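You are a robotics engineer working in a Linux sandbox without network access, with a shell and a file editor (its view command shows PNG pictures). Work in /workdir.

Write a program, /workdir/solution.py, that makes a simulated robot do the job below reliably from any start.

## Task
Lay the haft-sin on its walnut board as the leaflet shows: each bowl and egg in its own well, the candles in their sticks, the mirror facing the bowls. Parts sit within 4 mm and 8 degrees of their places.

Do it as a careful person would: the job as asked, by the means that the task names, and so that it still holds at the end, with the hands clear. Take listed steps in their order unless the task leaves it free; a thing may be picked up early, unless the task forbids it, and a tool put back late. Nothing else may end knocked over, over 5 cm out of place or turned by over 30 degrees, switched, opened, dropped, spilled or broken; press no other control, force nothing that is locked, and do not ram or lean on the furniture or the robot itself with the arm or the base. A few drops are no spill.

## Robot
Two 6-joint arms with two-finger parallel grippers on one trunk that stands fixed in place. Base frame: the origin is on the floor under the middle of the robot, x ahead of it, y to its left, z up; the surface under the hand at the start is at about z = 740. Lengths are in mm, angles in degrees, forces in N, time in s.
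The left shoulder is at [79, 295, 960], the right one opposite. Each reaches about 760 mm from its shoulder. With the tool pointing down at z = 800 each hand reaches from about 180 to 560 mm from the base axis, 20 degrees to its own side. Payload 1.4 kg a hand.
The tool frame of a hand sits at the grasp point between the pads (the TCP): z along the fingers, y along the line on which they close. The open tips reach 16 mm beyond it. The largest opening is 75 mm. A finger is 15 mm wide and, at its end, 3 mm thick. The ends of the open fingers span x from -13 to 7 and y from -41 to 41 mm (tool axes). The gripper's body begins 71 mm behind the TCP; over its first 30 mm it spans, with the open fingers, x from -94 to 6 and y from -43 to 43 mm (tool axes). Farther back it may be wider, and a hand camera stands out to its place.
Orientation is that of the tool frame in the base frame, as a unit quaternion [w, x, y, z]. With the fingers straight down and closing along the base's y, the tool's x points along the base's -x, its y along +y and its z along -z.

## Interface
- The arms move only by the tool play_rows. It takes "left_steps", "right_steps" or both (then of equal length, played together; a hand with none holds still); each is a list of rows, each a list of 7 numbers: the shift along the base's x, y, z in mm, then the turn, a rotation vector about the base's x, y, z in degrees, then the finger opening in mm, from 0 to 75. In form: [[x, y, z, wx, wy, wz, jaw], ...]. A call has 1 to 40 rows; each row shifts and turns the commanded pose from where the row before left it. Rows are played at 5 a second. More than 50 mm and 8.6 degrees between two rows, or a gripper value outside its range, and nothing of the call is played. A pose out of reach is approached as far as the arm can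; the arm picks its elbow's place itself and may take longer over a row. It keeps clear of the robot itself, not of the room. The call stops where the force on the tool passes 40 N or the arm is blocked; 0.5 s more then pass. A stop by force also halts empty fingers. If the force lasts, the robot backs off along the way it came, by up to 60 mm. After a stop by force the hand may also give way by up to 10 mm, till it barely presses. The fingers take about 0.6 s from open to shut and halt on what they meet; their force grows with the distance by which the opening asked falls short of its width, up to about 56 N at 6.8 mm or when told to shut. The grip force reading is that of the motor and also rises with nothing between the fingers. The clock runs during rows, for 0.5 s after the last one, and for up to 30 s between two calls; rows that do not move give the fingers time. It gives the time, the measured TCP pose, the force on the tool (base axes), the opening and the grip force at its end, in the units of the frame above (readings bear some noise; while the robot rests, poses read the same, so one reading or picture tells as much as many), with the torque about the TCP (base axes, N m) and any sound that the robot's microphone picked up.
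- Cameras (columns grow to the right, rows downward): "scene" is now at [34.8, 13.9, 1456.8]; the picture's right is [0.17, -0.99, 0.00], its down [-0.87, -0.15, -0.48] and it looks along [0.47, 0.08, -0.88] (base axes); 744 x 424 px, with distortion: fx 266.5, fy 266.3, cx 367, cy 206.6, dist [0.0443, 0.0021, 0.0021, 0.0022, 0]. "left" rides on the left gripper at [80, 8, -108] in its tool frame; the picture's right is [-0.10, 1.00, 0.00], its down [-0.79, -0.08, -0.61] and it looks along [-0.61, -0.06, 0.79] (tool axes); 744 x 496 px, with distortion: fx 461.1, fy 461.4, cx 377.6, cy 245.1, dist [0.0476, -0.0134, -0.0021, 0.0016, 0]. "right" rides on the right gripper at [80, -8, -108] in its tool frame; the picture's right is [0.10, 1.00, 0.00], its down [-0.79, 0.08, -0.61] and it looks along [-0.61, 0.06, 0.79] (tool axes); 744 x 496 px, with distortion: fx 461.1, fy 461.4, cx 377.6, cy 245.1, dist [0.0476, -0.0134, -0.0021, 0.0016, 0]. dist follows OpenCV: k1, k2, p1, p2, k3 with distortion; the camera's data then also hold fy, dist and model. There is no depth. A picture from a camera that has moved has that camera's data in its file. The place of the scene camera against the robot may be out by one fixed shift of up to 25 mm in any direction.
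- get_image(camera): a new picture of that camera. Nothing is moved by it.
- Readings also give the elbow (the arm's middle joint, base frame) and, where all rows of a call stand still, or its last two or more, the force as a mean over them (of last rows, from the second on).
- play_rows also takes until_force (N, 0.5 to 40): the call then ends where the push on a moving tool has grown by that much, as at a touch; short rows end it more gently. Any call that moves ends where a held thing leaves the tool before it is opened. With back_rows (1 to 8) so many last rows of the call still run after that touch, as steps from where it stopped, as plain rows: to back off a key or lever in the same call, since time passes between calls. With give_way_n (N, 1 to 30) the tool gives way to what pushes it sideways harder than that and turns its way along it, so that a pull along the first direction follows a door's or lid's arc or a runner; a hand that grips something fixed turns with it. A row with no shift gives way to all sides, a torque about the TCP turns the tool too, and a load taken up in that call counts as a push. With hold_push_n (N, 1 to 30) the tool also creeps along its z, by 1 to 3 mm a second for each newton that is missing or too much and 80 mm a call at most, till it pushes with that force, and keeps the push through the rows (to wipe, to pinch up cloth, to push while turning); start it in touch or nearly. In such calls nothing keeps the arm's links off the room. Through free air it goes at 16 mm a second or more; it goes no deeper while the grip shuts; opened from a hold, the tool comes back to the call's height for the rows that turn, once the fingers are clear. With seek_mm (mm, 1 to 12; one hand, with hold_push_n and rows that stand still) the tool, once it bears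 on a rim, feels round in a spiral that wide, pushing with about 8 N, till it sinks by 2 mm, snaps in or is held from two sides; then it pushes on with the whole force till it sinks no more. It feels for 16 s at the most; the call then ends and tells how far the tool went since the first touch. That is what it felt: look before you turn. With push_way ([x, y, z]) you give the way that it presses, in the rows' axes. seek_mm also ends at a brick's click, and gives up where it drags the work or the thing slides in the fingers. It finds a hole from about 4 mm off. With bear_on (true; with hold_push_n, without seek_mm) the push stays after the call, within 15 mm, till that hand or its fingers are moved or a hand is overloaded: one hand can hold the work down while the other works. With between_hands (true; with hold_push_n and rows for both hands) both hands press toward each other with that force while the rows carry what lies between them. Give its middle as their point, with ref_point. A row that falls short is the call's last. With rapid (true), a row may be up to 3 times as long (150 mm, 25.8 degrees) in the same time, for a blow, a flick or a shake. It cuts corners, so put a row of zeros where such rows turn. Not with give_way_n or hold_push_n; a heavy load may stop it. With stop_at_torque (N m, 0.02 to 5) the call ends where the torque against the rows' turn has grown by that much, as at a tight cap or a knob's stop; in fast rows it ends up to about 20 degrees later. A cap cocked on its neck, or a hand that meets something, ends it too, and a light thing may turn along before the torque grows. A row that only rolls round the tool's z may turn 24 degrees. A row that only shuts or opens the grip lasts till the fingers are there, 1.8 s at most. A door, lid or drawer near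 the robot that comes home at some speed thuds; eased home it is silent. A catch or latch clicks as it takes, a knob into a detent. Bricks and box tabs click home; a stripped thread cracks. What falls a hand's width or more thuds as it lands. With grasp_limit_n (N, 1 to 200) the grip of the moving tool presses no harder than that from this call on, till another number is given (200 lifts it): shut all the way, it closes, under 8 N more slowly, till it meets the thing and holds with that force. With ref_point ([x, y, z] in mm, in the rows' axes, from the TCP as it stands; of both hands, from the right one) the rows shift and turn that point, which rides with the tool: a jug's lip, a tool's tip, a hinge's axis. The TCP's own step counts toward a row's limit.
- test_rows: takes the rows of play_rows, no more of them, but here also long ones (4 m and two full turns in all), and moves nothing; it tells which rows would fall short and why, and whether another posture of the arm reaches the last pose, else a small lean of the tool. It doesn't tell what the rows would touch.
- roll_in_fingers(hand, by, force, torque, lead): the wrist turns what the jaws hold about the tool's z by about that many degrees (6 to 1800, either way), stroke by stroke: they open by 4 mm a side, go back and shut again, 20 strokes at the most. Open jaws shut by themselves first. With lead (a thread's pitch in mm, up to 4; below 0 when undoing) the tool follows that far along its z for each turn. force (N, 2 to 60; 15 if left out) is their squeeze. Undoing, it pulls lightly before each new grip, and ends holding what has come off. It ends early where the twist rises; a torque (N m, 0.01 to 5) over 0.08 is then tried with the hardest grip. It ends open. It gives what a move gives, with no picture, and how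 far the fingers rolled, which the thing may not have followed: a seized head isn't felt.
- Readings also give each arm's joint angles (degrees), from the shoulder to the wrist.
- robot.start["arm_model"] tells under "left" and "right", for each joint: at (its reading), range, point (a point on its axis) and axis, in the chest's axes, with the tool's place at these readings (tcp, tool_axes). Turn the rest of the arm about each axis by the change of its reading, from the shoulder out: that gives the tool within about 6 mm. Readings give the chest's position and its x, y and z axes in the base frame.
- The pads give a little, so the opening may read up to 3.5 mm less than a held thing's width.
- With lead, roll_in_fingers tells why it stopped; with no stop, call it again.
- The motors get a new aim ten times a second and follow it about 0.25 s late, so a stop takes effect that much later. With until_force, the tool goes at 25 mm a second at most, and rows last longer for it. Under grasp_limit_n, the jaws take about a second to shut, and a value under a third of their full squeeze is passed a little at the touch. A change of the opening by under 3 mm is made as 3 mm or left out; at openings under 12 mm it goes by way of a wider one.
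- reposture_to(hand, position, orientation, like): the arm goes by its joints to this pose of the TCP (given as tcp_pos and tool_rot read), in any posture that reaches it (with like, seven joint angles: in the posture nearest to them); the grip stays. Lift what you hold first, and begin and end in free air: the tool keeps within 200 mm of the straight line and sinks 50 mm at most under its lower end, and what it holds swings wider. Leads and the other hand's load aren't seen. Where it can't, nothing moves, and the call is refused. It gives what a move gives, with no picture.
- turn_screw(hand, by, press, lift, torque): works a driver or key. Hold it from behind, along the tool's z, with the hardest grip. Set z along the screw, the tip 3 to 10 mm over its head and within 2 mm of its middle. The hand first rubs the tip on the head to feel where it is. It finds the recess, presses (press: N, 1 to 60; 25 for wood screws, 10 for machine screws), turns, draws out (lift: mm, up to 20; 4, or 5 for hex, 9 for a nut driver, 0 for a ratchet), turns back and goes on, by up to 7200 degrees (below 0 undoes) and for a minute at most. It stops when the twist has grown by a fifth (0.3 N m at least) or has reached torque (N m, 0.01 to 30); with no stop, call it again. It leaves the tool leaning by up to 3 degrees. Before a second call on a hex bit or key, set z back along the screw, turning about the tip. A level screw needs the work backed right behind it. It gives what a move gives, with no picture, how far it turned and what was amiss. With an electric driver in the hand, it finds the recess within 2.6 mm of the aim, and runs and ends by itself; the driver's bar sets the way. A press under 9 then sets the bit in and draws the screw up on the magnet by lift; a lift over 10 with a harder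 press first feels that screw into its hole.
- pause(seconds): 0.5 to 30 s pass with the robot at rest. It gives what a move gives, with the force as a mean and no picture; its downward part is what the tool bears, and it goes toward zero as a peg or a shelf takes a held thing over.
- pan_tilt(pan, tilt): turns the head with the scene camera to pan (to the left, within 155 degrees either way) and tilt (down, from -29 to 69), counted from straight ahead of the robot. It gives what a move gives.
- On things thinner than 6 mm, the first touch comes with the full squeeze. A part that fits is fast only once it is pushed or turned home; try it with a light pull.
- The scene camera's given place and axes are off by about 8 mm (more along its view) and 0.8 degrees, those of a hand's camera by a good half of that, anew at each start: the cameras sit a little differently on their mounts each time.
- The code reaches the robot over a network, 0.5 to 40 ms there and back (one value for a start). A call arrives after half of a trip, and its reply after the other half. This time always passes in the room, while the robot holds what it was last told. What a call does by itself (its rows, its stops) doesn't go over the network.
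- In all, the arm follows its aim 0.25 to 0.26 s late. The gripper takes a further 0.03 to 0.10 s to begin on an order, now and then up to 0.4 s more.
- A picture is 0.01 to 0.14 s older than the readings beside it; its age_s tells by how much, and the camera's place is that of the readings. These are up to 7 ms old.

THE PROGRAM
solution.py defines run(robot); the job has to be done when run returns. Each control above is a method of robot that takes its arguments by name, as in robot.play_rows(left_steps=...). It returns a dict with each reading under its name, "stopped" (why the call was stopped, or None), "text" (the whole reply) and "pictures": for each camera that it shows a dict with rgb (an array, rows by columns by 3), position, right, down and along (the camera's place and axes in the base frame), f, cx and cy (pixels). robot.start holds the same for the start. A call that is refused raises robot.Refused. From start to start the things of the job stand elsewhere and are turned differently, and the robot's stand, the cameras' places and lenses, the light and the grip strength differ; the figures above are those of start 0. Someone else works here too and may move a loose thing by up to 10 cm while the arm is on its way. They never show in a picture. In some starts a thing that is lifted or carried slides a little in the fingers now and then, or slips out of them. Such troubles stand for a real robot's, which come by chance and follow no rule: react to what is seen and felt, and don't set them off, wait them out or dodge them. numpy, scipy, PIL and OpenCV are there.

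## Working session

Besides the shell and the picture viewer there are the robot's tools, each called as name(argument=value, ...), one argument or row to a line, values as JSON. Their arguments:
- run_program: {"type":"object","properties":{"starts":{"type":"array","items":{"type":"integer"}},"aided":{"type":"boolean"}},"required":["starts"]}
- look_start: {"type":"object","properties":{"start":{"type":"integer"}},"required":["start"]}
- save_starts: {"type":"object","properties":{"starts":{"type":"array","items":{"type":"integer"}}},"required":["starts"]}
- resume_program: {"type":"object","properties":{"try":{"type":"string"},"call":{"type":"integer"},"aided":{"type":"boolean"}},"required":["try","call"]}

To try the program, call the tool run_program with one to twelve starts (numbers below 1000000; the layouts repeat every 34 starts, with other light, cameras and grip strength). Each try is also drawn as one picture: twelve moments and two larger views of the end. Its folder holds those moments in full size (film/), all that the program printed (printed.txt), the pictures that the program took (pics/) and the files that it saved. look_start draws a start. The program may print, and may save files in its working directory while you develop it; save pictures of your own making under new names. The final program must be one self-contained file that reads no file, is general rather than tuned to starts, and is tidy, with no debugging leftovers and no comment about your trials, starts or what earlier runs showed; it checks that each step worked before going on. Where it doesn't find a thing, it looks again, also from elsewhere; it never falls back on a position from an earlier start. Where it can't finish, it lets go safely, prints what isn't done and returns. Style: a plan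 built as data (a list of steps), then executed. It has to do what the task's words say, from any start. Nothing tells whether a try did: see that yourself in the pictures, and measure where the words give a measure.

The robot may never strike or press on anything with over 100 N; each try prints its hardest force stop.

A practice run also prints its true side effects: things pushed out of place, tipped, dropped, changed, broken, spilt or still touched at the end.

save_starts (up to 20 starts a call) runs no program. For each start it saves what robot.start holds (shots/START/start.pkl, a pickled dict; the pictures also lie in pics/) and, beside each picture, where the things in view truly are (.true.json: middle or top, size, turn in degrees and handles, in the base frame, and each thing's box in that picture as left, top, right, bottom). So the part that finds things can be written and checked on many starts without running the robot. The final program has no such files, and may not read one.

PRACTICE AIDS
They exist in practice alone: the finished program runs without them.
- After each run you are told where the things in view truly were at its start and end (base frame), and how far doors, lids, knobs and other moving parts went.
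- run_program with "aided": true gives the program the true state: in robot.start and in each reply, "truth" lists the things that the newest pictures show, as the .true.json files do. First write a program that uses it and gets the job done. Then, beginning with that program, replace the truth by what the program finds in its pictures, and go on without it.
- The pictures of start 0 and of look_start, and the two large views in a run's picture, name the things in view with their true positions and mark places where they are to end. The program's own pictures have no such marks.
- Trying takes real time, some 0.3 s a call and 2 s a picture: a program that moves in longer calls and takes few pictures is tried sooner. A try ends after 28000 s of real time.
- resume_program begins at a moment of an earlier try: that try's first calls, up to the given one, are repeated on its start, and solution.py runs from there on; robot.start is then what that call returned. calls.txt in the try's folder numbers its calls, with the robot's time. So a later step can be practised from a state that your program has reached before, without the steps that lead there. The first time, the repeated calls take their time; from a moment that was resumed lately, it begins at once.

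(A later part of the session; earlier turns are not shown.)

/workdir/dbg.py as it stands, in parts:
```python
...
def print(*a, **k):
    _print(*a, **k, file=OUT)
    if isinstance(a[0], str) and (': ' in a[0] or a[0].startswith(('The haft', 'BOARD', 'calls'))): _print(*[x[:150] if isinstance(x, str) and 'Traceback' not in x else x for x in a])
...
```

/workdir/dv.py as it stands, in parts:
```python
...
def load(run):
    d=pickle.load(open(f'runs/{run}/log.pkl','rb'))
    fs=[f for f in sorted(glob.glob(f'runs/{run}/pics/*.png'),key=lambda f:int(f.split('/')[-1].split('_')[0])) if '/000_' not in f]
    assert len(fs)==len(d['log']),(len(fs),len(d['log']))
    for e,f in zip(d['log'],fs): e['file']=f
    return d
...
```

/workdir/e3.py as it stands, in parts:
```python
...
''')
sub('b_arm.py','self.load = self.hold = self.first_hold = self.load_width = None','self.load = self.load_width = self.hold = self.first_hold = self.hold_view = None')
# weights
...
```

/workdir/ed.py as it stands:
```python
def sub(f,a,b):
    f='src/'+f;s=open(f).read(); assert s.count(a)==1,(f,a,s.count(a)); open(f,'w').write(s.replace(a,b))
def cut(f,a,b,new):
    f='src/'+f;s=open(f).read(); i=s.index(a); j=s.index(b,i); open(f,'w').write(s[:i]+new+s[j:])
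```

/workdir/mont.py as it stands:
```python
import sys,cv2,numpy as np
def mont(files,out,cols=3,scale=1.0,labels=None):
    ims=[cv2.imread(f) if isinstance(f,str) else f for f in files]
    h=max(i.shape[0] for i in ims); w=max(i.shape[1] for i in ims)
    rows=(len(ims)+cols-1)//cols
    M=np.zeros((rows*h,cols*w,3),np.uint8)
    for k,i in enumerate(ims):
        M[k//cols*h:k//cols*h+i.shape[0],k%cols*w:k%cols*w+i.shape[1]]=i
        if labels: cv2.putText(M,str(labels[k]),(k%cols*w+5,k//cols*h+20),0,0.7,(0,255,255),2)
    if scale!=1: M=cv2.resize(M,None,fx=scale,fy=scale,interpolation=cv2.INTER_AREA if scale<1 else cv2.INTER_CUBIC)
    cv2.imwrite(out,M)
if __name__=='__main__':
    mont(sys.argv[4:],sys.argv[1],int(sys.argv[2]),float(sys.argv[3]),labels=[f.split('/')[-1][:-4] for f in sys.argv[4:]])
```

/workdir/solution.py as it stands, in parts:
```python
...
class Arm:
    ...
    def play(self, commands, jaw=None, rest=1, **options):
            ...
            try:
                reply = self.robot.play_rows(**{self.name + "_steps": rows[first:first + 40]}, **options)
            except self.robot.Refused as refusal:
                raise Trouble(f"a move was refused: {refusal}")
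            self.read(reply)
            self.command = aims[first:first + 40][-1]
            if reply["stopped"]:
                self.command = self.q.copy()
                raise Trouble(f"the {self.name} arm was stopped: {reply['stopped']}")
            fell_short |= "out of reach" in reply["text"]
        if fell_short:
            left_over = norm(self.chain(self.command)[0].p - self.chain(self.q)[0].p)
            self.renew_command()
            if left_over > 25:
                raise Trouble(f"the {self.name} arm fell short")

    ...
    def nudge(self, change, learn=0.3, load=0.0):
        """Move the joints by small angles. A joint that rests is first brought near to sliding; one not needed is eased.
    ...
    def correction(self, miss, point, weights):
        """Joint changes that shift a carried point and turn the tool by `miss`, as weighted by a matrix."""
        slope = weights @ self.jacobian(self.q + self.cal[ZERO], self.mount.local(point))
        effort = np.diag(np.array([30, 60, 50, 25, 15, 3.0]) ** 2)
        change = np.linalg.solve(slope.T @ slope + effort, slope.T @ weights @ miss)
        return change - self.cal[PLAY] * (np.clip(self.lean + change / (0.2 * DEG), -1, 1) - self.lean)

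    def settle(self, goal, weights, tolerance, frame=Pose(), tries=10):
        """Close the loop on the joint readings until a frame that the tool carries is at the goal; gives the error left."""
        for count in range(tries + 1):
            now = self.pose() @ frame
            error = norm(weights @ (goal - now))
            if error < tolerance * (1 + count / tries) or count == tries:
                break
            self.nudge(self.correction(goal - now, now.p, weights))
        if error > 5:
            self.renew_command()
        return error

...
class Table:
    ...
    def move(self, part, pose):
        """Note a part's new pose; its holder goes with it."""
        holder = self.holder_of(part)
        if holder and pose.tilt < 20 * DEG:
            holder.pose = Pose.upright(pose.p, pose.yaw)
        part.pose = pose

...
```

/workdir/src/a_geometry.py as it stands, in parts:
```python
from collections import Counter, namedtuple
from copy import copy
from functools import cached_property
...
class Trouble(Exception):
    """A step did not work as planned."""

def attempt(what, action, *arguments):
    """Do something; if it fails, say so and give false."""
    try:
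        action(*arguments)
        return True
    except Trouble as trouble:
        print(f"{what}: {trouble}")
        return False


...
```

```bash
cd /workdir && grep -n -B22 -A12 "^STOPPED.*blocked" runs/030_start331/log.txt | cut -c1-140; echo; grep -n -B14 -A14 "^STOPPED.*blocked" runs/030_start337/log.txt | cut -c1-140; echo;  grep -n -B5 -A12 "grip missed" runs/030_start336/log.txt | cut -c1-140; cat calls.py
```

```text
223-#66 c206 carry  [-0.1  0.2 -0.5] [-0.   0.2 -0. ] 181.0
224-hold candle [-0.8  0.2  1.1] [-0.2 -1.4  0.1] 0.44 0.96
225-carried candle 0.35
226-#67 c208 carry  [0.5 0.1 0. ] [ 0.1 -0.1  0. ] 250.0
227-hold candle [-1.   0.2  1.3] [-0.2 -1.8  0.2] 0.68 0.97
228-carried candle 0.44
229-#68 c210 carry  [ 0.3 -0.2  0.4] [ 0.  -0.1 -0. ] 249.0
230-hold candle [-0.7  0.   1.1] [-0.  -1.3  0. ] 0.69 0.91
231-carried candle 0.48
232-#69 c212 carry  [ 0.1 -0.2  0.2] [ 0.1 -0.1 -0.1] 225.0
233-hold candle [-0.7 -0.   1. ] [-0.  -1.2  0. ] 0.69 0.94
234-carried candle 0.49
235-#70 c214 carry  [0.3 0.  0.2] [ 0.1 -0.1 -0. ] 177.0
236-hold candle [-0.8 -0.   1.1] [-0.  -1.4  0. ] 0.7 0.96
237-carried candle 0.41
238-#71 c216 carry  [0.2 0.1 0.1] [ 0.1 -0.1  0.1] 62.0
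239-hold candle [-0.7  0.   0.9] [-0.1 -1.   0. ] 0.73 0.88
240-carried candle 0.76
241-#72 c218 aim candle
242-hold candle [-0.8 -0.   1.1] [-0.  -1.4  0. ] 0.78 0.96
243-seat stick [-0.5 -0.4 -0.3] [ 0. -0. -0.] 0.64
244-aim left candle [ 2.  -2.  16.2] [-0.1  0.3  0.1] 6.97
245:STOPPED 223 stopped in row 4 (right hand): the arm was blocked; the commanded pose is now the measured one
246-left candle: the right arm was stopped: stopped in row 4 (right hand): the arm was blocked; the commanded pose is now the measured one; 
247-#73 c225 lift candle
248-hold candle [-0.8 -0.   1.1] [-0.  -1.4  0. ] 0.93 0.96
249-lifted candle -3.08
250-#74 c227 carry 
251-hold candle [-0.8 -0.   1.1] [-0.  -1.3  0. ] 0.89 0.97
252-carried candle 0.13
253-#75 c229 carry  [-0.3  0.2 -0.8] [0.  0.1 0.1] 135.0
254-hold candle [-0.8  0.   1.1] [-0.  -1.4  0. ] 0.7 0.97
255-carried candle 0.07
256-#76 c231 carry  [-0.4  0.1 -0.3] [0.  0.1 0. ] 191.0
257-hold candle [-0.8 -0.   1.1] [-0.  -1.4  0. ] 0.76 0.93

54-candidate foot [  23.1 -230.3  -19.5] [ 0.   0.  -0.3] 0.71 0.34 1.0
55-candidate foot [ -35.  -266.6  -16.9] [ 0.   0.  82.1] 0.57 0.35 1.0
56-candidate foot [ 204.5 -310.6  -17.8] [ 0.  -0.  -0.9] 0.39 0.48 1.0
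57-candidate foot [ -16.9 -326.4  -15.2] [ 0. -0. -2.] 0.37 0.24 1.0
58-candidate mirror [ 120.1 -312.8  -18. ] [-0.  -0.  -0.8] 0.58 0.84 1.0
59-candidate mirror [ -67.9 -273.1  -17. ] [  0.   -0.  -39.9] 0.39 0.27 1.0
60-candidate mirror [   2.2 -367.7  -18.3] [ 0.  -0.   0.1] 0.39 0.19 1.0
61-candidate mirror [  -2.5 -263.2  -18.2] [-0.  0.  0.] 0.38 0.19 1.0
62-candidate mirror [  34.4 -250.5  -15.6] [-0.   0.  26.9] 0.37 0.27 1.0
63-candidate mirror [ -64.1 -266.7  -17.7] [  0.    0.  -29.5] 0.36 0.3 1.0
64-stock garlic:0.92 apple:0.88 pink egg:0.87 foot:0.86 senjed:0.86 stick:0.84 mirror:0.84 sumac:0.82 stick:0.81 yellow egg:0.80 sprouts:0.7
65-== left stick stick left 40 Grip(width=26.6, height=57, depth=4, headings=None, cost=0, spare=20) left stick 0 3
66-#21 c48 pick stick
67-refit stick [2.1 1.6 2.4] [-0. -0.  0.] 0.78
68:STOPPED 52 stopped in row 6 (left hand): the arm was blocked; the commanded pose is now the measured one
69-left stick: the left arm was stopped: stopped in row 6 (left hand): the arm was blocked; the commanded pose is now the measured one; tryi
70:STOPPED 53 stopped in row 7 (left hand): the arm was blocked; the commanded pose is now the measured one
71-Letting go: the left arm was stopped: stopped in row 7 (left hand): the arm was blocked; the commanded pose is now the measured one
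72-#22 c57 look_at  [-0.   0.2 -0.1] [ 0.2  0.  -0.1] 321.0
73-candidate stick [  25.6 -237.3  -18.2] [ 0. -0. -0.] 0.53 0.74 1.0
74-fallen stick [  29.6 -239.4  -19.2] [ -5.    1.3 133.3] 0.31 0.54 1.0 4.09
75-FOUND stick [  25.6 -237.3   16. ] 0.0 0.7387387387387387
76-#23 c59 look_at  [-0.2 -0.6  0. ] [-0.  0. -0.] 213.0
77-candidate stick [  25.7 -237.3  -18.3] [ 0. -0. -0.] 0.65 0.74 1.0
78-fallen stick [  24.4 -234.7  -17.7] [  2.    2.1 -59.5] 0.36 0.54 1.0 2.75
79-FOUND stick [  25.7 -237.3   16. ] 0.0 0.738282070374401
80-== left stick stick right 45 Grip(width=26.6, height=57, depth=4, headings=None, cost=0, spare=20) left stick 0 4
81-#24 c61 pick stick
82-refit stick [ 0.6 -0.1 -0.1] [ 0. -0. -0.] 0.82
83-grasp stick [ 0.4 -0.1  0.3] [-0.3 -1.  -0.1] 0.51 26.4
84-#25 c71 pick stick

111-seated? stick [-1.2  1.   1.5] [-0.  -0.8 -0. ] 0.78
112-== right stick stick right 15 Grip(width=26.6, height=57, depth=4, headings=None, cost=0, spare=20) right stick 0 0
113-#35 c90 pick stick
114-refit stick [ 1.   0.4 -0.8] [ 0. -0.  0.] 0.74
115-grasp stick [ 0.9 -0.3  1.3] [ 0.1 -0.4 -0. ] 1.09 0.0
116:right stick: the grip missed the stick; trying again
117-#36 c99 look_at  [-0.2  0.1 -0. ] [-0.1  0.  -0.1] 91.0
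118-candidate stick [  67.9 -358.4  -18.2] [-0. -0. -0.] 0.61 0.84 1.0
119-fallen stick [  66.3 -358.5  -14.5] [   1.9    0.3 -167.4] 0.35 0.88 1.0 1.31
120-FOUND stick [  67.9 -358.4   16. ] 0.0 0.8428571428571429
121-#37 c101 look_at 
122-candidate stick [  68.7 -358.2  -18.8] [ 0. -0. -0.] 0.74 0.81 1.0
123-fallen stick [  69.  -358.2  -18.4] [   1.1   -0.1 -164.2] 0.41 0.8 1.0 0.79
124-FOUND stick [  68.7 -358.2   16. ] 0.0 0.813758253331713
125-== right stick stick right 0 Grip(width=26.6, height=57, depth=4, headings=None, cost=0, spare=20) right stick 0 48
126-#38 c103 pick stick
127-refit stick [ 0.7 -0.9 -1. ] [-0. -0.  0.] 0.8
128-grasp stick [ 0.6 -0.3  1.3] [ 0.  -0.1 -0.5] 1.0 26.2
from dv import *
d=pickle.load(open(f'runs/{sys.argv[1]}/log.pkl','rb'))
for n,name,k,rep in d['play']:
    if int(sys.argv[2])<=n<=int(sys.argv[3]):
        h='left' if 'left_steps' in k or k.get('hand')=='left' else 'right';S=np.array(k.get(h+'_steps',[[0]*7]))
        t=[l for l in rep['text'].split('\n') if not l.startswith(('left_','right_','time','chest','head'))]
        print(n,name[:4],h[0],len(S),S[:,:3].sum(0).round(1),np.array(rep[h+'_tcp_pos']),np.delete(rep[h+'_joint angles'],2),np.array(rep[h+'_wrist_force']).round(),' '.join(t)[:170])
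```

```bash
cd /workdir && export OMP_NUM_THREADS=1; python calls.py 030_start331 215 226 | cut -c1-260; echo; python calls.py 030_start337 46 56 | cut -c1-260; cat > t3.py <<'E'
from dv import *
for run,calls,h in (('030_start331',(219,220,221,222,223),'right'),('030_start337',(49,50,51,52,53),'left')):
    d=pickle.load(open(f'runs/{run}/log.pkl','rb'))
    for n,name,k,rep in d['play']:
        if n in calls: print(n,np.round(k[h+'_steps'],1).tolist(), rep[h+'_tool_rot'], rep[h+'_moment'])
E
python t3.py | cut -c1-520
```

```text
215 play r 7 [30.  49.6 33.8] [455.6 119.4 874.6] [47.2 40.8 84.1  7.2 90.7 -4.3] [-4. -5.  0.] right joints allow a turn about the tool's z of: [120.0, -110.0]
217 play r 9 [22.  54.2 29. ] [479.7 172.5 908.1] [49.2 53.4 53.7 25.1 92.3 -2.6] [-5. -6. -1.] right joints allow a turn about the tool's z of: [120.0, -110.0]
219 play r 6 [ -2.5   1.  -25.7] [477.7 175.5 890.4] [49.5 55.3 53.6 24.4 92.4 -2.7] [-0.  0.  1.] right joints allow a turn about the tool's z of: [120.0, -110.0]
220 play r 6 [ 4.6  4.6 39.7] [478.3 176.9 892.9] [49.6 55.1 53.8 23.8 92.5 -2.7] [ 3.  3. -0.] right joints allow a turn about the tool's z of: [120.0, -110.0]
221 play r 5 [ -0.2 -11.9  -6. ] [479.3 174.4 891.5] [49.3 55.1 54.  24.  92.5 -2.5] [ 4.  4. -0.] right joints allow a turn about the tool's z of: [120.0, -110.0]
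222 play r 2 [1.3 1.7 4.6] [478.1 172.7 888.4] [49.4 55.1 54.4 24.1 92.7 -2.5] [ 5.  6. -0.] right joints allow a turn about the tool's z of: [120.0, -110.0]
223 play r 4 [ 7.3 10.5 19.9] [478.  173.7 887.9] [49.4 55.1 54.5 23.9 92.5 -2.5] [ 0.  0. -1.] right joints allow a turn about the tool's z of: [120.0, -110.0] stops so far: 1 stopped in row 4 (right hand): the arm was blocked; the commanded pose is now the m
224 play r 3 [ 1.8  1.7 40. ] [479.3 174.7 902.5] [49.4 54.8 52.1 26.1 92.6 -2.7] [ 0.  0. -2.] right joints allow a turn about the tool's z of: [120.0, -110.0] stops so far: 1
226 play r 5 [  1.  -22.   -7.2] [477.8 152.4 898.5] [48.1 49.9 61.9 21.6 92.1 -3.3] [5. 7. 0.] right joints allow a turn about the tool's z of: [120.0, -110.0] stops so far: 1

46 play l 40 [ 176.2 -701.5  -26.4] [ 395.  -170.2  945.7] [54.3 41.2 64.1 31.8 89.3  0. ] [ 3. -2.  0.] left joints allow a turn about the tool's z of: [120.0, -120.0]
47 play l 6 [  -2.6    2.7 -113.4] [ 401.5 -180.8  878. ] [54.4 44.1 77.1 12.  89.4  0.3] [-0. -0.  2.] left joints allow a turn about the tool's z of: [120.0, -120.0]
49 play l 8 [ 28.7 -34.1 -39.4] [ 430.4 -211.3  832. ] [53.8 58.  62.4 12.6 88.9  0.1] [-4.  6.  0.] left joints allow a turn about the tool's z of: [120.0, -120.0]
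50 play l 6 [  5.    6.9 -19.8] [ 436.6 -209.3  823.8] [53.3 59.1 62.4 11.3 89.2  0.2] [ 0. -1.  1.] left joints allow a turn about the tool's z of: [120.0, -120.0]
51 play l 4 [-6.8 -6.6 -0.1] [ 432.6 -209.9  818.1] [53.5 59.2 63.2 10.6 89.   0.1] [-0.  1.  2.] left joints allow a turn about the tool's z of: [120.0, -120.0]
52 play l 6 [  6.7 -13.4  50.2] [ 432.9 -209.9  820.3] [53.5 59.  63.1 10.8 88.9  0. ] [ 0.  1. -0.] left joints allow a turn about the tool's z of: [120.0, -120.0] stops so far: 1 stopped in row 6 (left hand): the arm was blocked; the commanded pose is now th
53 play l 7 [ 9.2  0.3 78.3] [ 435.1 -208.2  864.4] [53.3 55.9 58.7 18.6 88.9  0. ] [-0. -1. -1.] left joints allow a turn about the tool's z of: [120.0, -120.0] stops so far: 2 stopped in row 7 (left hand): the arm was blocked; the commanded pose is now the m
54 play l 40 [-92.9 693.8 146.7] [ 353.2  491.5 1010.6] [-33.5   6.7  90.7  60.8  87.4  -7.7] [3. 2. 2.] left joints allow a turn about the tool's z of: [110.0, -130.0] stops so far: 2
55 play l 8 [-118.9   29.4  -15.2] [230.1 524.4 998.1] [-53.   -3.3 103.   64.1  87.2  -9.5] [3. 2. 1.] left joints allow a turn about the tool's z of: [110.0, -130.0] stops so far: 2
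56 play r 20 [163.1 293.2 -67.1] [ 383.4 -203.9  937.5] [16.9 19.9 90.1 65.1 90.3 -1.8] [ 0. -0.  2.] right joints allow a turn about the tool's z of: [120.0, -120.0] stops so far: 2
219 [[-0.4, 0.3, -5.1, -0.2, -0.0, 0.3, 0.0], [-0.5, 0.3, -5.1, -0.2, -0.0, 0.3, 0.0], [-0.5, 0.2, -5.1, -0.2, -0.0, 0.3, 0.0], [-0.5, 0.2, -5.1, -0.2, -0.0, 0.3, 0.0], [-0.6, 0.1, -5.1, -0.2, -0.0, 0.3, 0.0], [0.0, 0.0, 0.0, 0.0, 0.0, 0.0, 0.0]] [0.371, -0.397, 0.828, 0.139] [-0.01, 0.09, 0.02]
220 [[1.0, 1.1, 7.9, 0.7, -0.4, -0.2, 0.0], [1.0, 1.0, 7.9, 0.7, -0.4, -0.2, 0.0], [0.9, 0.9, 7.9, 0.7, -0.4, -0.2, 0.0], [0.8, 0.8, 8.0, 0.7, -0.4, -0.2, 0.0], [0.8, 0.8, 8.0, 0.7, -0.4, -0.2, 0.0], [0.0, 0.0, 0.0, 0.0, 0.0, 0.0, 0.0]] [0.375, -0.396, 0.826, 0.142] [-0.05, 0.02, 0.06]
221 [[-0.0, -3.0, -1.5, -0.5, 0.4, -0.2, 0.0], [-0.0, -3.0, -1.5, -0.5, 0.4, -0.2, 0.0], [-0.1, -3.0, -1.5, -0.5, 0.4, -0.2, 0.0], [-0.1, -3.0, -1.5, -0.5, 0.4, -0.2, 0.0], [0.0, 0.0, 0.0, 0.0, 0.0, 0.0, 0.0]] [0.373, -0.393, 0.828, 0.141] [0.0, -0.06, 0.07]
222 [[1.3, 1.7, 4.6, 0.4, -0.6, 0.1, 0.0], [0.0, 0.0, 0.0, 0.0, 0.0, 0.0, 0.0]] [0.37, -0.394, 0.83, 0.137] [-0.03, 0.03, 0.07]
223 [[2.5, 3.6, 6.5, 1.1, -0.8, 0.0, 0.0], [2.4, 3.5, 6.6, 1.1, -0.8, 0.0, 0.0], [2.4, 3.4, 6.7, 1.1, -0.8, 0.0, 0.0], [0.0, 0.0, 0.0, 0.0, 0.0, 0.0, 0.0]] [0.37, -0.395, 0.83, 0.138] [0.03, 0.01, 0.01]
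49 [[7.7, -14.8, 14.9, -2.7, -0.9, -1.4, 46.6], [5.2, -3.6, -8.7, 0.3, -0.3, -0.4, 46.6], [5.7, -4.6, -10.2, 0.1, 0.1, 0.0, 46.6], [0.8, 0.9, -15.9, 1.9, 1.4, 0.0, 46.6], [5.1, -6.7, -10.8, 0.0, 0.0, 0.0, 46.6], [3.6, -4.7, -7.6, 0.0, 0.0, 0.0, 46.6], [0.5, -0.7, -1.1, 0.0, 0.0, 0.0, 46.6], [0.0, 0.0, 0.0, 0.0, 0.0, 0.0, 46.6]] [0.352, 0.418, 0.816, -0.188] [-0.08, -0.05, 0.06]
50 [[1.0, 1.3, -4.0, 0.1, -0.0, 0.5, 46.6], [1.0, 1.4, -4.0, 0.1, -0.0, 0.5, 46.6], [1.0, 1.4, -4.0, 0.1, -0.0, 0.5, 46.6], [1.0, 1.4, -3.9, 0.1, -0.0, 0.5, 46.6], [0.9, 1.5, -3.9, 0.1, -0.0, 0.5, 46.6], [0.0, 0.0, 0.0, 0.0, 0.0, 0.0, 46.6]] [0.355, 0.412, 0.818, -0.186] [0.09, 0.04, -0.06]
51 [[-2.3, -2.2, -0.0, -0.1, 0.0, -0.9, 46.6], [-2.3, -2.2, -0.0, -0.1, 0.0, -0.9, 46.6], [-2.3, -2.2, -0.0, -0.1, 0.0, -0.9, 46.6], [0.0, 0.0, 0.0, 0.0, 0.0, 0.0, 46.6]] [0.351, 0.416, 0.818, -0.187] [0.07, 0.04, 0.03]
52 [[1.5, -2.9, 9.9, -0.8, -0.6, -0.1, 46.6], [1.4, -2.8, 10.0, -0.8, -0.6, -0.1, 46.6], [1.3, -2.7, 10.0, -0.8, -0.6, -0.1, 46.6], [1.2, -2.6, 10.1, -0.8, -0.6, -0.1, 46.6], [1.1, -2.4, 10.1, -0.8, -0.6, -0.1, 46.6], [0.0, 0.0, 0.0, 0.0, 0.0, 0.0, 46.6]] [0.352, 0.416, 0.817, -0.187] [0.03, 0.02, 0.0]
53 [[8.4, -2.9, 33.9, -1.5, -2.0, 0.8, 46.6], [-0.2, 0.4, 10.1, -0.0, -0.0, 0.0, 46.6], [-0.2, 0.4, 9.2, -0.0, -0.0, 0.0, 46.6], [-0.1, 0.3, 8.1, -0.0, -0.0, 0.0, 46.6], [1.6, 1.7, 9.6, -0.0, -0.0, 0.2, 46.6], [-0.2, 0.4, 7.4, -0.0, -0.0, 0.0, 46.6], [0.0, 0.0, 0.0, 0.0, 0.0, 0.0, 46.6]] [0.351, 0.415, 0.819, -0.185] [-0.03, -0.02, 0.02]
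```

```bash
cd /workdir && export OMP_NUM_THREADS=1 && cp -r src src_bak8 && cat > e4.py <<'E'
from ed import *
sub('a_geometry.py','from copy import copy','from contextlib import suppress\nfrom copy import copy')
sub('a_geometry.py','''def attempt(what''','''class Stall(Trouble):
    """The arm did not follow its command; friction alone can cause that in a small move."""


def attempt(what''')
sub('b_arm.py','''                raise Trouble(f"the {self.name} arm was stopped: {reply['stopped']}")''','''                kind = Stall if "blocked" in reply["stopped"] else Trouble
                raise kind(f"the {self.name} arm was stopped: {reply['stopped']}")''')
sub('b_arm.py','''            self.nudge(self.correction(goal - now, now.p, weights))
''','''            with suppress(Stall):
                self.nudge(self.correction(goal - now, now.p, weights))
''')
E
python e4.py && cat final.sh && ./final.sh && awk 'length>130' solution.py; grep -n "dbg\|note(\|record(\|open(" solution.py; python -m pyflakes solution.py 2>&1 | head; python -c "import solution" && grep -n "#" solution.py | cut -c1-150; sed -n '/^# Board frame/,/^# -.* shapes/p' solution.py
```

```text
#!/bin/bash
cd /workdir; cat src/*.py | grep -v '# dbg' | sed -e :a -e '/^\n*$/{$d;N;ba' -e '}' > solution.py; python3 -m py_compile solution.py && wc -l solution.py
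2128 solution.py
python3.13: No module named pyflakes
15:# ---------------------------------------------------------------- geometry
121:# ---------------------------------------------------------------- the arms
123:# Joint ranges, cut short where the arm would stretch out straight or swing against the trunk.
127:# How far a joint's command must run ahead of it: for friction, for friction per N m of load, and for sag per N m.
131:# The joints' stiffness (N m a radian), and about how much the parts weigh (N).
135:# Balls round the hand's camera and fingers (tool frame, radius), for keeping clear of the robot itself.
139:# Unknowns of an arm's calibration, with their likely values and spreads.
451:# ---------------------------------------------------------------- pictures
594:# ---------------------------------------------------------------- the board
596:# Board frame: origin in the middle of its top, x toward the mirror, y to the left.
741:# ---------------------------------------------------------------- shapes
874:# The hand in its tool frame. A finger's pad lies in the plane y = 0; rows are z, x from, x to, thickness.
905:# ---------------------------------------------------------------- fitting shapes to pictures
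1041:# ---------------------------------------------------------------- what stands where
1044:# The parts that aren't round, and the sides on which they can lie, as turns about their own axis.
1186:# ---------------------------------------------------------------- finding parts
1188:# Colours as ranges of log(red / green) and log(green / blue).
1191:# What the bowls hold, as those two values and half the log of the brightness.
1194:# For each sort of part: its colour, points that show it, and the turns in which to try its outline.
1331:# ---------------------------------------------------------------- choosing arms and grips
1333:# A grip: the width between the pads, its height on the part, how far toward the fingertips it lies, the headings
1334:# that it allows in the part's frame (None for a round part), its cost, and how wide the fingers open for it.
1340:# Further grips for parts that lie low or close by something.
1527:# ---------------------------------------------------------------- finding free ways
1634:# ---------------------------------------------------------------- looking about
1636:# Views for calibration and search: a point in the board's frame (y toward the arm's side), distance, pitch, swing.
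1801:# ---------------------------------------------------------------- picking and placing
1805:# How far (mm) a part is carried between two looks at it.
1807:# Square parts enter by one corner, set back from its walls: how far (mm) along their x and y, and how tilted (degrees).
1809:# For each try at a seat: how far (mm) beyond it to aim, along the line of sight.
1813:# The links bend too: by this share of the strain a pressing hand stands higher than the motors tell.
2092:# ---------------------------------------------------------------- the plan
2094:# A step: the place's name, the kind of part, what it stands in (None: the board), where, and how deep.
# Board frame: origin in the middle of its top, x toward the mirror, y to the left.
BOARD_HALF = np.array([115.0, 170.0])
BOWLS = ["garlic", "sumac", "coins", "senjed", "apple", "sprouts", "samanu"]
EGGS = ["pink egg", "yellow egg"]
WELLS = {"garlic": (-72, 120), "sumac": (-72, 40), "coins": (-72, -40), "senjed": (-72, -120),
         "apple": (4, 80), "sprouts": (4, 0), "samanu": (4, -80), "pink egg": (4, 143), "yellow egg": (4, -143),
         "left stick": (78, 112), "right stick": (78, -112)}
RING, LABEL, SEAM, RIM = range(4)


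def board_marks():
    """Contour points on the brass rings, labels, seams and rim: point, tangent, bright-to-dark way, type, group."""
    def line(centre, way, half, kind, spacing=5):
        tangent = np.cross(UP, way)
        points = centre + np.linspace(-half, half, int(2 * half / spacing) + 1)[:, None] * tangent
        return np.c_[points, np.tile(np.r_[tangent, way, kind], (len(points), 1))]

    groups, (ahead, left, _) = [], np.eye(3)
    angle = np.arange(40) * np.pi / 20
    radial = np.c_[np.cos(angle), np.sin(angle), 0 * angle]
    for name, (x, y) in WELLS.items():
        radius = 13.9 if name in EGGS else 21.37 if "stick" in name else 17.87
        groups.append(np.c_[[x, y, 0.45] + radius * radial, np.cross(UP, radial), radial, np.full(40, RING)])
        if name in BOWLS:
            groups.append(np.vstack([line([x - 32.05, y, 0] + sign * way * size, sign * way, half, LABEL, spacing)
                                     for way, size, half, spacing in ((ahead, 5.8, 25, 5), (left, 28.27, 3, 2))
                                     for sign in (1, -1)]))
    rest = [line([45, 0, -0.25], ahead, 165, SEAM), line([99, 0, 0], -ahead, 25, LABEL, 3)]
    for sign in (1, -1):
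        rest += [line([x, sign * 28.5, -0.25], left, 6, SEAM, 1.5) for x in (55, 107)]
        rest += [line([-35, sign * 140, -0.25], ahead, 25, SEAM), line([-35, sign * 40, -0.25], ahead, 7, SEAM)]
        rest += [line(sign * ahead * 115, -sign * ahead, 165, RIM, 6), line(sign * left * 170, -sign * left, 110, RIM, 6)]
    groups.append(np.vstack(rest))
    marks = np.vstack(groups)
    return (*np.split(marks[:, :9], 3, axis=1), marks[:, 9], np.concatenate([[k] * len(g) for k, g in enumerate(groups)]))


MARKS = board_marks()


def match_board(view, camera, hidden, reach):
    """Match each ring and label within `reach` pixels: their middles on the board and in the picture."""
    points, tangents, darker, kinds, group = MARKS
    smooth = cv2.GaussianBlur(view.lightness(), (0, 0), 1.5)
    gx, gy = (cv2.Sobel(smooth, cv2.CV_32F, *d) / 8 for d in ((1, 0), (0, 1)))
    maps = [gx, gy] + [cv2.Sobel(g, cv2.CV_32F, *d) / 8 for g, d in ((gx, (1, 0)), (gx, (0, 1)), (gy, (0, 1)))]
    pad = reach + 31
    maps = np.pad(np.stack(maps, -1) * (1 - hidden)[..., None], ((pad, pad), (pad, pad), (0, 0)))
    uv, normal = view.edge_marks(camera.inv(), points, tangents, darker)
    near, scores = view.inside(uv, -30), {}
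    for k in range(group.max()):
        members = np.nonzero((group == k) & near)[0]
        if len(members) > 12:
            scores[k] = 0
            for i in members:
                (u, v), (x, y) = np.round(uv[i]).astype(int) + pad, normal[i]
                kernel = [0, 0, -50 * x * x, -100 * x * y, -50 * y * y] if kinds[i] == RING else [-10 * x, -10 * y, 0, 0, 0]
                window = maps[v - reach:v + reach + 1, u - reach:u + reach + 1]
                scores[k] = scores[k] + np.clip(window @ np.float32(kernel), -0.3, 1) / (group == k).sum()
    middles, found = [], []
    if scores:
        total = cv2.GaussianBlur(sum(cv2.dilate(s, np.ones((13, 13))) for s in scores.values()), (0, 0), 3)
        shifts = square(reach)
        agreement = np.exp(-((shifts - shifts[total.argmax()]) ** 2).sum(1) / 650)
        for k, score in scores.items():
            best = (score.ravel() * agreement).argmax()
            if score.ravel()[best] > 0.3:
                middles.append(points[group == k].mean(0))
                found.append(view.pixels(camera.local(middles[-1])) + shifts[best])
    return np.array(middles), np.array(found)


def track_board(view, prior, prior_cov, hidden, rough=False):
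    """The camera's pose in the board's frame, its information and the number of marks that fit; None if too few do."""
    points, tangents, darker, kinds, _ = MARKS
    camera = prior
    for reach in (50, 14) if rough else ():
        middles, found = match_board(view, camera, hidden, reach)
        if len(middles) < 3:
            return None
        camera, _ = adjust(camera, lambda c: (view.pixels(c.local(middles)) - found).ravel(), prior, prior_cov, 2, 2)
    side_shows = (kinds == RIM) & (((camera.p - points) * darker).sum(1) < 0)
    darker = np.where(side_shows[:, None], -darker, darker)
    light = view.lightness()
    for reach in (6, 3, 2) if rough else (14, 7, 3, 2):
        uv, normal = view.edge_marks(camera.inv(), points, tangents, darker)
        offsets = np.arange(-reach - 5, reach + 5.1, 0.5)
        profile = view.profiles(light, uv, normal, offsets)
        ridge, step = -200 * gaussian_filter1d(profile, 2.4, order=2), -33 * gaussian_filter1d(profile, 1.6, order=1)
        response = np.choose(kinds.astype(int)[:, None], [ridge, step, -1.5 * (ridge + np.abs(step)), step])
        shift, strength = peaks(response[:, 9:-9], offsets[9:-9])
        visible = view.inside(uv, 4) & (view.at(hidden, uv) == 0)
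        good = visible & (strength > 0.6)
        if good.sum() < 20:
            return None
        found = (uv + normal * shift[:, None])[good]

        def misses(c):
            return ((view.pixels(c.local(points[good])) - found) * normal[good]).sum(1)

        camera, information = adjust(camera, misses, prior, prior_cov, 1.0, max(0.5, reach / 5))
    fitting = (np.abs(misses(camera)) < 0.8).sum()
    return (camera, information, fitting) if fitting > max(20, 0.4 * visible.sum()) else None


def search_board(view, around, span, hidden):
    """The board's pose within `span` mm of a point, from its pattern of labels and wells, and how well that matches."""
    grain, best = 3.0, (-1, None)
    offsets = np.arange(-span - 180, span + 181, grain)
    grid = np.stack([*np.meshgrid(offsets, offsets, indexing="ij"), np.zeros((len(offsets),) * 2)], -1)
    x, y = np.meshgrid(np.arange(-123, 124, grain), np.arange(-177, 178, grain), indexing="ij")
    pattern = 0.4 * ((np.abs(x) > BOARD_HALF[0]) | (np.abs(y) > BOARD_HALF[1])) * (x > -100)
    for name, (a, b) in WELLS.items():
        pattern = pattern + ((np.abs(x - a + 32) < 6) & (np.abs(y - b) < 28)) * (name in BOWLS)
    pattern = cv2.GaussianBlur(pattern.astype(np.float32), (0, 0), 1.0)
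    light = cv2.GaussianBlur(view.lightness(), (0, 0), 1.0)
    for yaw in np.arange(-24, 25, 2) * DEG:
        frame = Pose.upright([*around[:2], BOARD_Z], yaw)
        uv = view.project(frame(grid)).astype(np.float32)
        top, shown = cv2.remap(light, uv, None, cv2.INTER_LINEAR), np.float32(view.inside(uv) & (view.at(hidden, uv) == 0))
        detail = (top - cv2.blur(top * shown, (13, 13)) / (cv2.blur(shown, (13, 13)) + 1e-3)) * shown
        match = cv2.matchTemplate(np.clip(detail, -0.4, 0.8), pattern - cv2.blur(pattern, (13, 13)), cv2.TM_CCOEFF_NORMED)
        i, j = np.unravel_index(match.argmax(), match.shape)
        if match[i, j] > best[0]:
            best = (match[i, j], frame @ Pose((offsets[i] - x[0, 0], offsets[j] - y[0, 0], 0)))
    return best[::-1]


def calibrate(arm):
    """Fit the arm's calibration to the sightings (motor angles, lean, camera pose, covariance) of its camera."""
    sightings = arm.sightings
    for _ in range(3 if len(sightings) < 12 else 1):
        information = np.diag(CAL_SPREAD ** -2.0)
        pull = information @ (CAL_MEAN - arm.cal)
        for q, lean, seen, cov in sightings:
            camera, slope = arm.camera(q, lean)
            miss, weight = seen - camera, np.linalg.inv(cov + spread(0.35, 0.08))
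            if len(sightings) >= 12:
                weight = weight / (1 + miss @ weight @ miss / 30)
            information = information + slope.T @ weight @ slope
            pull = pull + slope.T @ weight @ miss
        arm.cal_cov = np.linalg.inv(information)
        arm.cal = arm.cal + arm.cal_cov @ pull


# ---------------------------------------------------------------- shapes
```

```bash
cd /workdir && head -30 solution.py; cat src/g_find.py | grep -v "# dbg"
```

```text
from collections import Counter, namedtuple
from contextlib import suppress
from copy import copy
from functools import cached_property
from itertools import chain

import cv2
import numpy as np
from scipy.ndimage import gaussian_filter1d, maximum_filter1d
from scipy.sparse import coo_matrix
from scipy.sparse.csgraph import dijkstra
from scipy.spatial import ConvexHull
from scipy.spatial.transform import Rotation

# ---------------------------------------------------------------- geometry

DEG = np.pi / 180
UP = np.array([0.0, 0.0, 1.0])
TRAY_Z, BOARD_Z = 744.0, 762.0


class Trouble(Exception):
    """A step did not work as planned."""


class Stall(Trouble):
    """The arm did not follow its command; friction alone can cause that in a small move."""


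def attempt(what, action, *arguments):
# ---------------------------------------------------------------- finding parts

# Colours as ranges of log(red / green) and log(green / blue).
COLOURS = {"teal": (-0.9, -0.12, -0.2, 0.22), "red": (0.8, 1.6, -0.05, 0.35), "pink": (0.4, 0.9, -0.4, -0.05),
           "yellow": (0.0, 0.35, 0.85, 1.8), "brass": (-0.05, 0.65, 0.55, 2.0), "blue": (-0.4, 0.05, -0.9, -0.3)}
# What the bowls hold, as those two values and half the log of the brightness.
CONTENTS = {"garlic": (0.03, 0.08, 2.76), "sumac": (0.48, -0.07, 2.49), "coins": (0.12, 0.61, 2.73),
            "senjed": (0.57, 0.49, 2.66), "apple": (0.94, 0.36, 2.63), "sprouts": (-0.48, 0.86, 2.3), "samanu": (0.27, 0.2, 2.54)}
# For each sort of part: its colour, points that show it, and the turns in which to try its outline.
SIGNS = {"bowl": ("teal", ring(25.5, 32, 12), [0]),
         "pink egg": ("pink", np.r_[ring(13, 34, 6), ring(9, 52, 6)], [0]),
         "yellow egg": ("yellow", np.r_[ring(13, 34, 6), ring(9, 52, 6)], [0]),
         "candle": ("red", np.linspace([0, 0, 22], [0, 0, 78], 12), [0]),
         "stick": ("brass", np.r_[ring(15, 4, 5), ring(9, 60, 5), [[0, 0, 25], [0, 0, 38]]], [0]),
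         "foot": ("brass", np.r_[ring(13, 4, 6), ring(9, 20, 6)], range(-90, 90, 10)),
         "mirror": ("brass", np.r_[arch(0, 26, 20, 111)[::4], ring(26, 40, 4)[1::2], ring(26, 60, 4)[1::2]], range(-40, 41, 10))}


def tints(rgb):
    light = np.log(np.float32(rgb) + 15)
    return np.stack([light[..., 0] - light[..., 1], light[..., 1] - light[..., 2], light.max(-1) / 2], -1)


def showing(view, points):
    """Pixels of points, and whether they are near enough and not behind the fingers."""
    uv = view.project(points)
    return uv, view.inside(uv) & (view.at(view.finger_mask, uv) == 0) & (norm(points - view.pose.p, axis=-1) < 620)


def colour_map(table, views, colours, probes, centre, span, known):
    """Ground points within `span` of a point, and how well the pictures agree on these colours at these probes from each."""
    ranges = [np.reshape(COLOURS[colour], (2, 2)).T for colour in colours]
    cells = table.grounded(np.moveaxis(np.mgrid[-span[0]:span[0]:5.0, -span[1]:span[1]:5.0], 0, -1) + centre[:2])
    hits, looks = np.zeros(cells.shape[:2]), np.full(cells.shape[:2], 0.6 * len(probes))
    for view in views:
        tint = tints(view.colours)[..., :2]
        within = np.max([np.minimum(tint - low, high - tint).min(-1) for low, high in ranges], axis=0)
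        match = cv2.blur(np.clip(0.5 + within / 0.12, 0, 1), (3, 3))
        near = view.inside(view.project(cells), -60) & table.includes(cells)
        uv, shown = showing(view, cells[near][:, None] + probes)
        shown &= view.at(view.cover(known, 2), uv) == 0
        hits[near] += (view.at(match, uv) * shown).sum(1)
        looks[near] += shown.sum(1)
    return cells, hits / looks


def summits(cells, score, least):
    """Scores and places of the local maxima, the best first."""
    tops = (score == cv2.dilate(score, np.ones((9, 9)))) & (score > least)
    return sorted(zip(score[tops], cells[tops]), key=lambda spot: -spot[0])


def contents_match(views, pose, kind):
    """How well (0 to 1) what a bowl holds has this kind's colour."""
    if kind not in BOWLS:
        return 1
    samples = []
    for view in views:
        uv, shown = showing(view, pose(np.r_[ring(15, 37, 12), ring(9, 41, 6)]))
        samples.extend(view.at(view.colours, uv[shown]))
    return np.exp(-(norm(tints(np.median(samples, axis=0)) - CONTENTS[kind]) / 0.5) ** 2) if samples else 0


def facing(view, pose):
    """A mirror's pose, turned round if its blue back shows on the other side."""
    plate = view.at(view.colours, view.project(pose(arch(0, 15, 35, 95))))
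    back_shows = tints(np.median(plate, axis=0))[1] < COLOURS["blue"][3]
    return pose if back_shows == (pose.local(view.pose.p)[0] > 0) else pose @ Pose(R=turn(np.pi * UP))


def best_views(views, shape, pose):
    """The few views that show most of a part, from near and from above."""
    points = pose(shape.envelope.points)
    worth = np.array([showing(view, points)[1].mean() ** 3 * unit(view.pose.p - pose.p)[2] ** 3 / norm(view.pose.p - pose.p)
                      for view in views])
    return [views[k] for k in np.argsort(-worth)[:4] if worth[k] > 0.1 * worth.max()]


def is_missing(view, table, part):
    """Whether a picture should show a part well, but doesn't."""
    points, others = part.pose(part.shape.envelope.points), table.things(part, table.holder_of(part))
    if (showing(view, points)[1] & ~view.hides(points, others)).mean() < 0.8:
        return False
    return fit_shape([view], part.shape, part.pose, part.doubt(4, 4, 0.01, 0.3), table.covers(part), 14)[1] < 0.28


def is_free(kind, point, things):
    """Whether a part can have its middle at a point without being inside one of these things."""
    radius = min(SHAPES[kind].radius, 20)
    return all(norm((thing.middle - point)[:2]) > 0.6 * (radius + min(thing.shape.radius, 20)) for thing in things)


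def standing_candidates(table, views, sort, kinds, centre, span, known):
    """Merit, kind and pose of what may be upright parts of one sort."""
    colour, probes, turns = SIGNS[sort]
    spots = summits(*colour_map(table, views, [colour], probes, centre, span, known), 0.2)
    for hue, spot in [s for s in spots if is_free(kinds[0], s[1], known)][:len(kinds) + 5]:
        near = best_views(views, SHAPES[kinds[0]], Pose(spot))
        if not near:
            continue
        match = {kind: contents_match(near, Pose(spot), kind) for kind in kinds}
        shape, cov = SHAPES[max(match, key=match.get)], standing(3, 6 if len(turns) > 1 else 0.01, 0.01, 2)
        poses = [Pose.upright(spot, table.pose.yaw + yaw * DEG) for yaw in turns]
        pose = best_fit(near, shape, poses, level_shifts(12), cov, known)[0]
        share = np.mean([fit_shape([view], shape, pose, standing(1), known, 0)[1] for view in near]) + 0.08 * (sort == "bowl")
        for kind in kinds:
            yield share * min(1, hue + 0.6) * match[kind], kind, Pose.upright(table.grounded(pose.p[:2]), pose.yaw)


def fallen_candidates(table, views, sort, kinds, centre, span, known):
    """Merit, kind and pose of what may be parts of one sort that lean or lie."""
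    shape, covers = SHAPES[kinds[0]], known + [Part("board", table.pose)]
    probes = ring(5, shape.laid(np.zeros(3), 0, 90 * DEG)(shape.middle)[2], 6)
    cells, hues = colour_map(table, views, [SIGNS[sort][0]] + ["blue"] * (sort == "mirror"), probes, centre, span, known)
    spots = summits(cells, cv2.GaussianBlur(hues, (0, 0), max(shape.height / 20, 2.5)), 0.08)
    for hue, spot in [s for s in spots if is_free(kinds[0], s[1], known)][:len(kinds) + 1]:
        near = best_views(views, shape, Pose(spot))
        if not near:
            continue
        shifts = lattice((2.5 * unit(near[0].pose.p - spot), 8), (1.2 * near[0].pose.R[:, 0], 1), (1.2 * near[0].pose.R[:, 1], 1))
        for kind in kinds:
            poses = [SHAPES[kind].laid(spot, yaw * DEG, tilt * DEG, roll * DEG) for roll in ROLLS.get(kind, (0,))
                     for tilt in range(10, 181, 10) for yaw in np.arange(0, 360, 10 / max(np.sin(tilt * DEG), 0.3))]
            poses.sort(key=lambda pose: -slide(near[0], *outline(near[0], SHAPES[kind], pose, covers)[1:], 45)[1])
            poses = [fit_shape(near[:1], SHAPES[kind], pose, standing(15, 8, 8, 4), covers, 45)[0] for pose in poses[:15]]
            pose, share = best_fit(near, SHAPES[kind], poses, shifts, spread(4, 10), covers)
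            match = contents_match(near, pose, kind) if pose.tilt < 50 * DEG else 1
            yield (share - 0.06) * min(1, 0.6 + 2 * hue) * match, kind, facing(near[0], pose) if kind == "mirror" else pose


def detect(table, views, wanted, centre, span, known, fallen):
    """Find as many of the wanted kinds as show within `span` of a point, apart from the things known."""
    candidates = []
    for sort in SIGNS:
        kinds = [kind for kind in wanted if kind == sort or (sort == "bowl" and kind in BOWLS)]
        for source in (standing_candidates, fallen_candidates)[:1 + fallen] if kinds else ():
            candidates += source(table, views, sort, kinds, centre, span, known)
    found, wanted = [], list(wanted)
    for merit, kind, pose in sorted(candidates, key=lambda candidate: -candidate[0]):
        if merit > 0.44 and kind in wanted and is_free(kind, pose(SHAPES[kind].middle), found + known):
            found.append(Part(kind, pose, merit))
            wanted.remove(kind)
    return found
```

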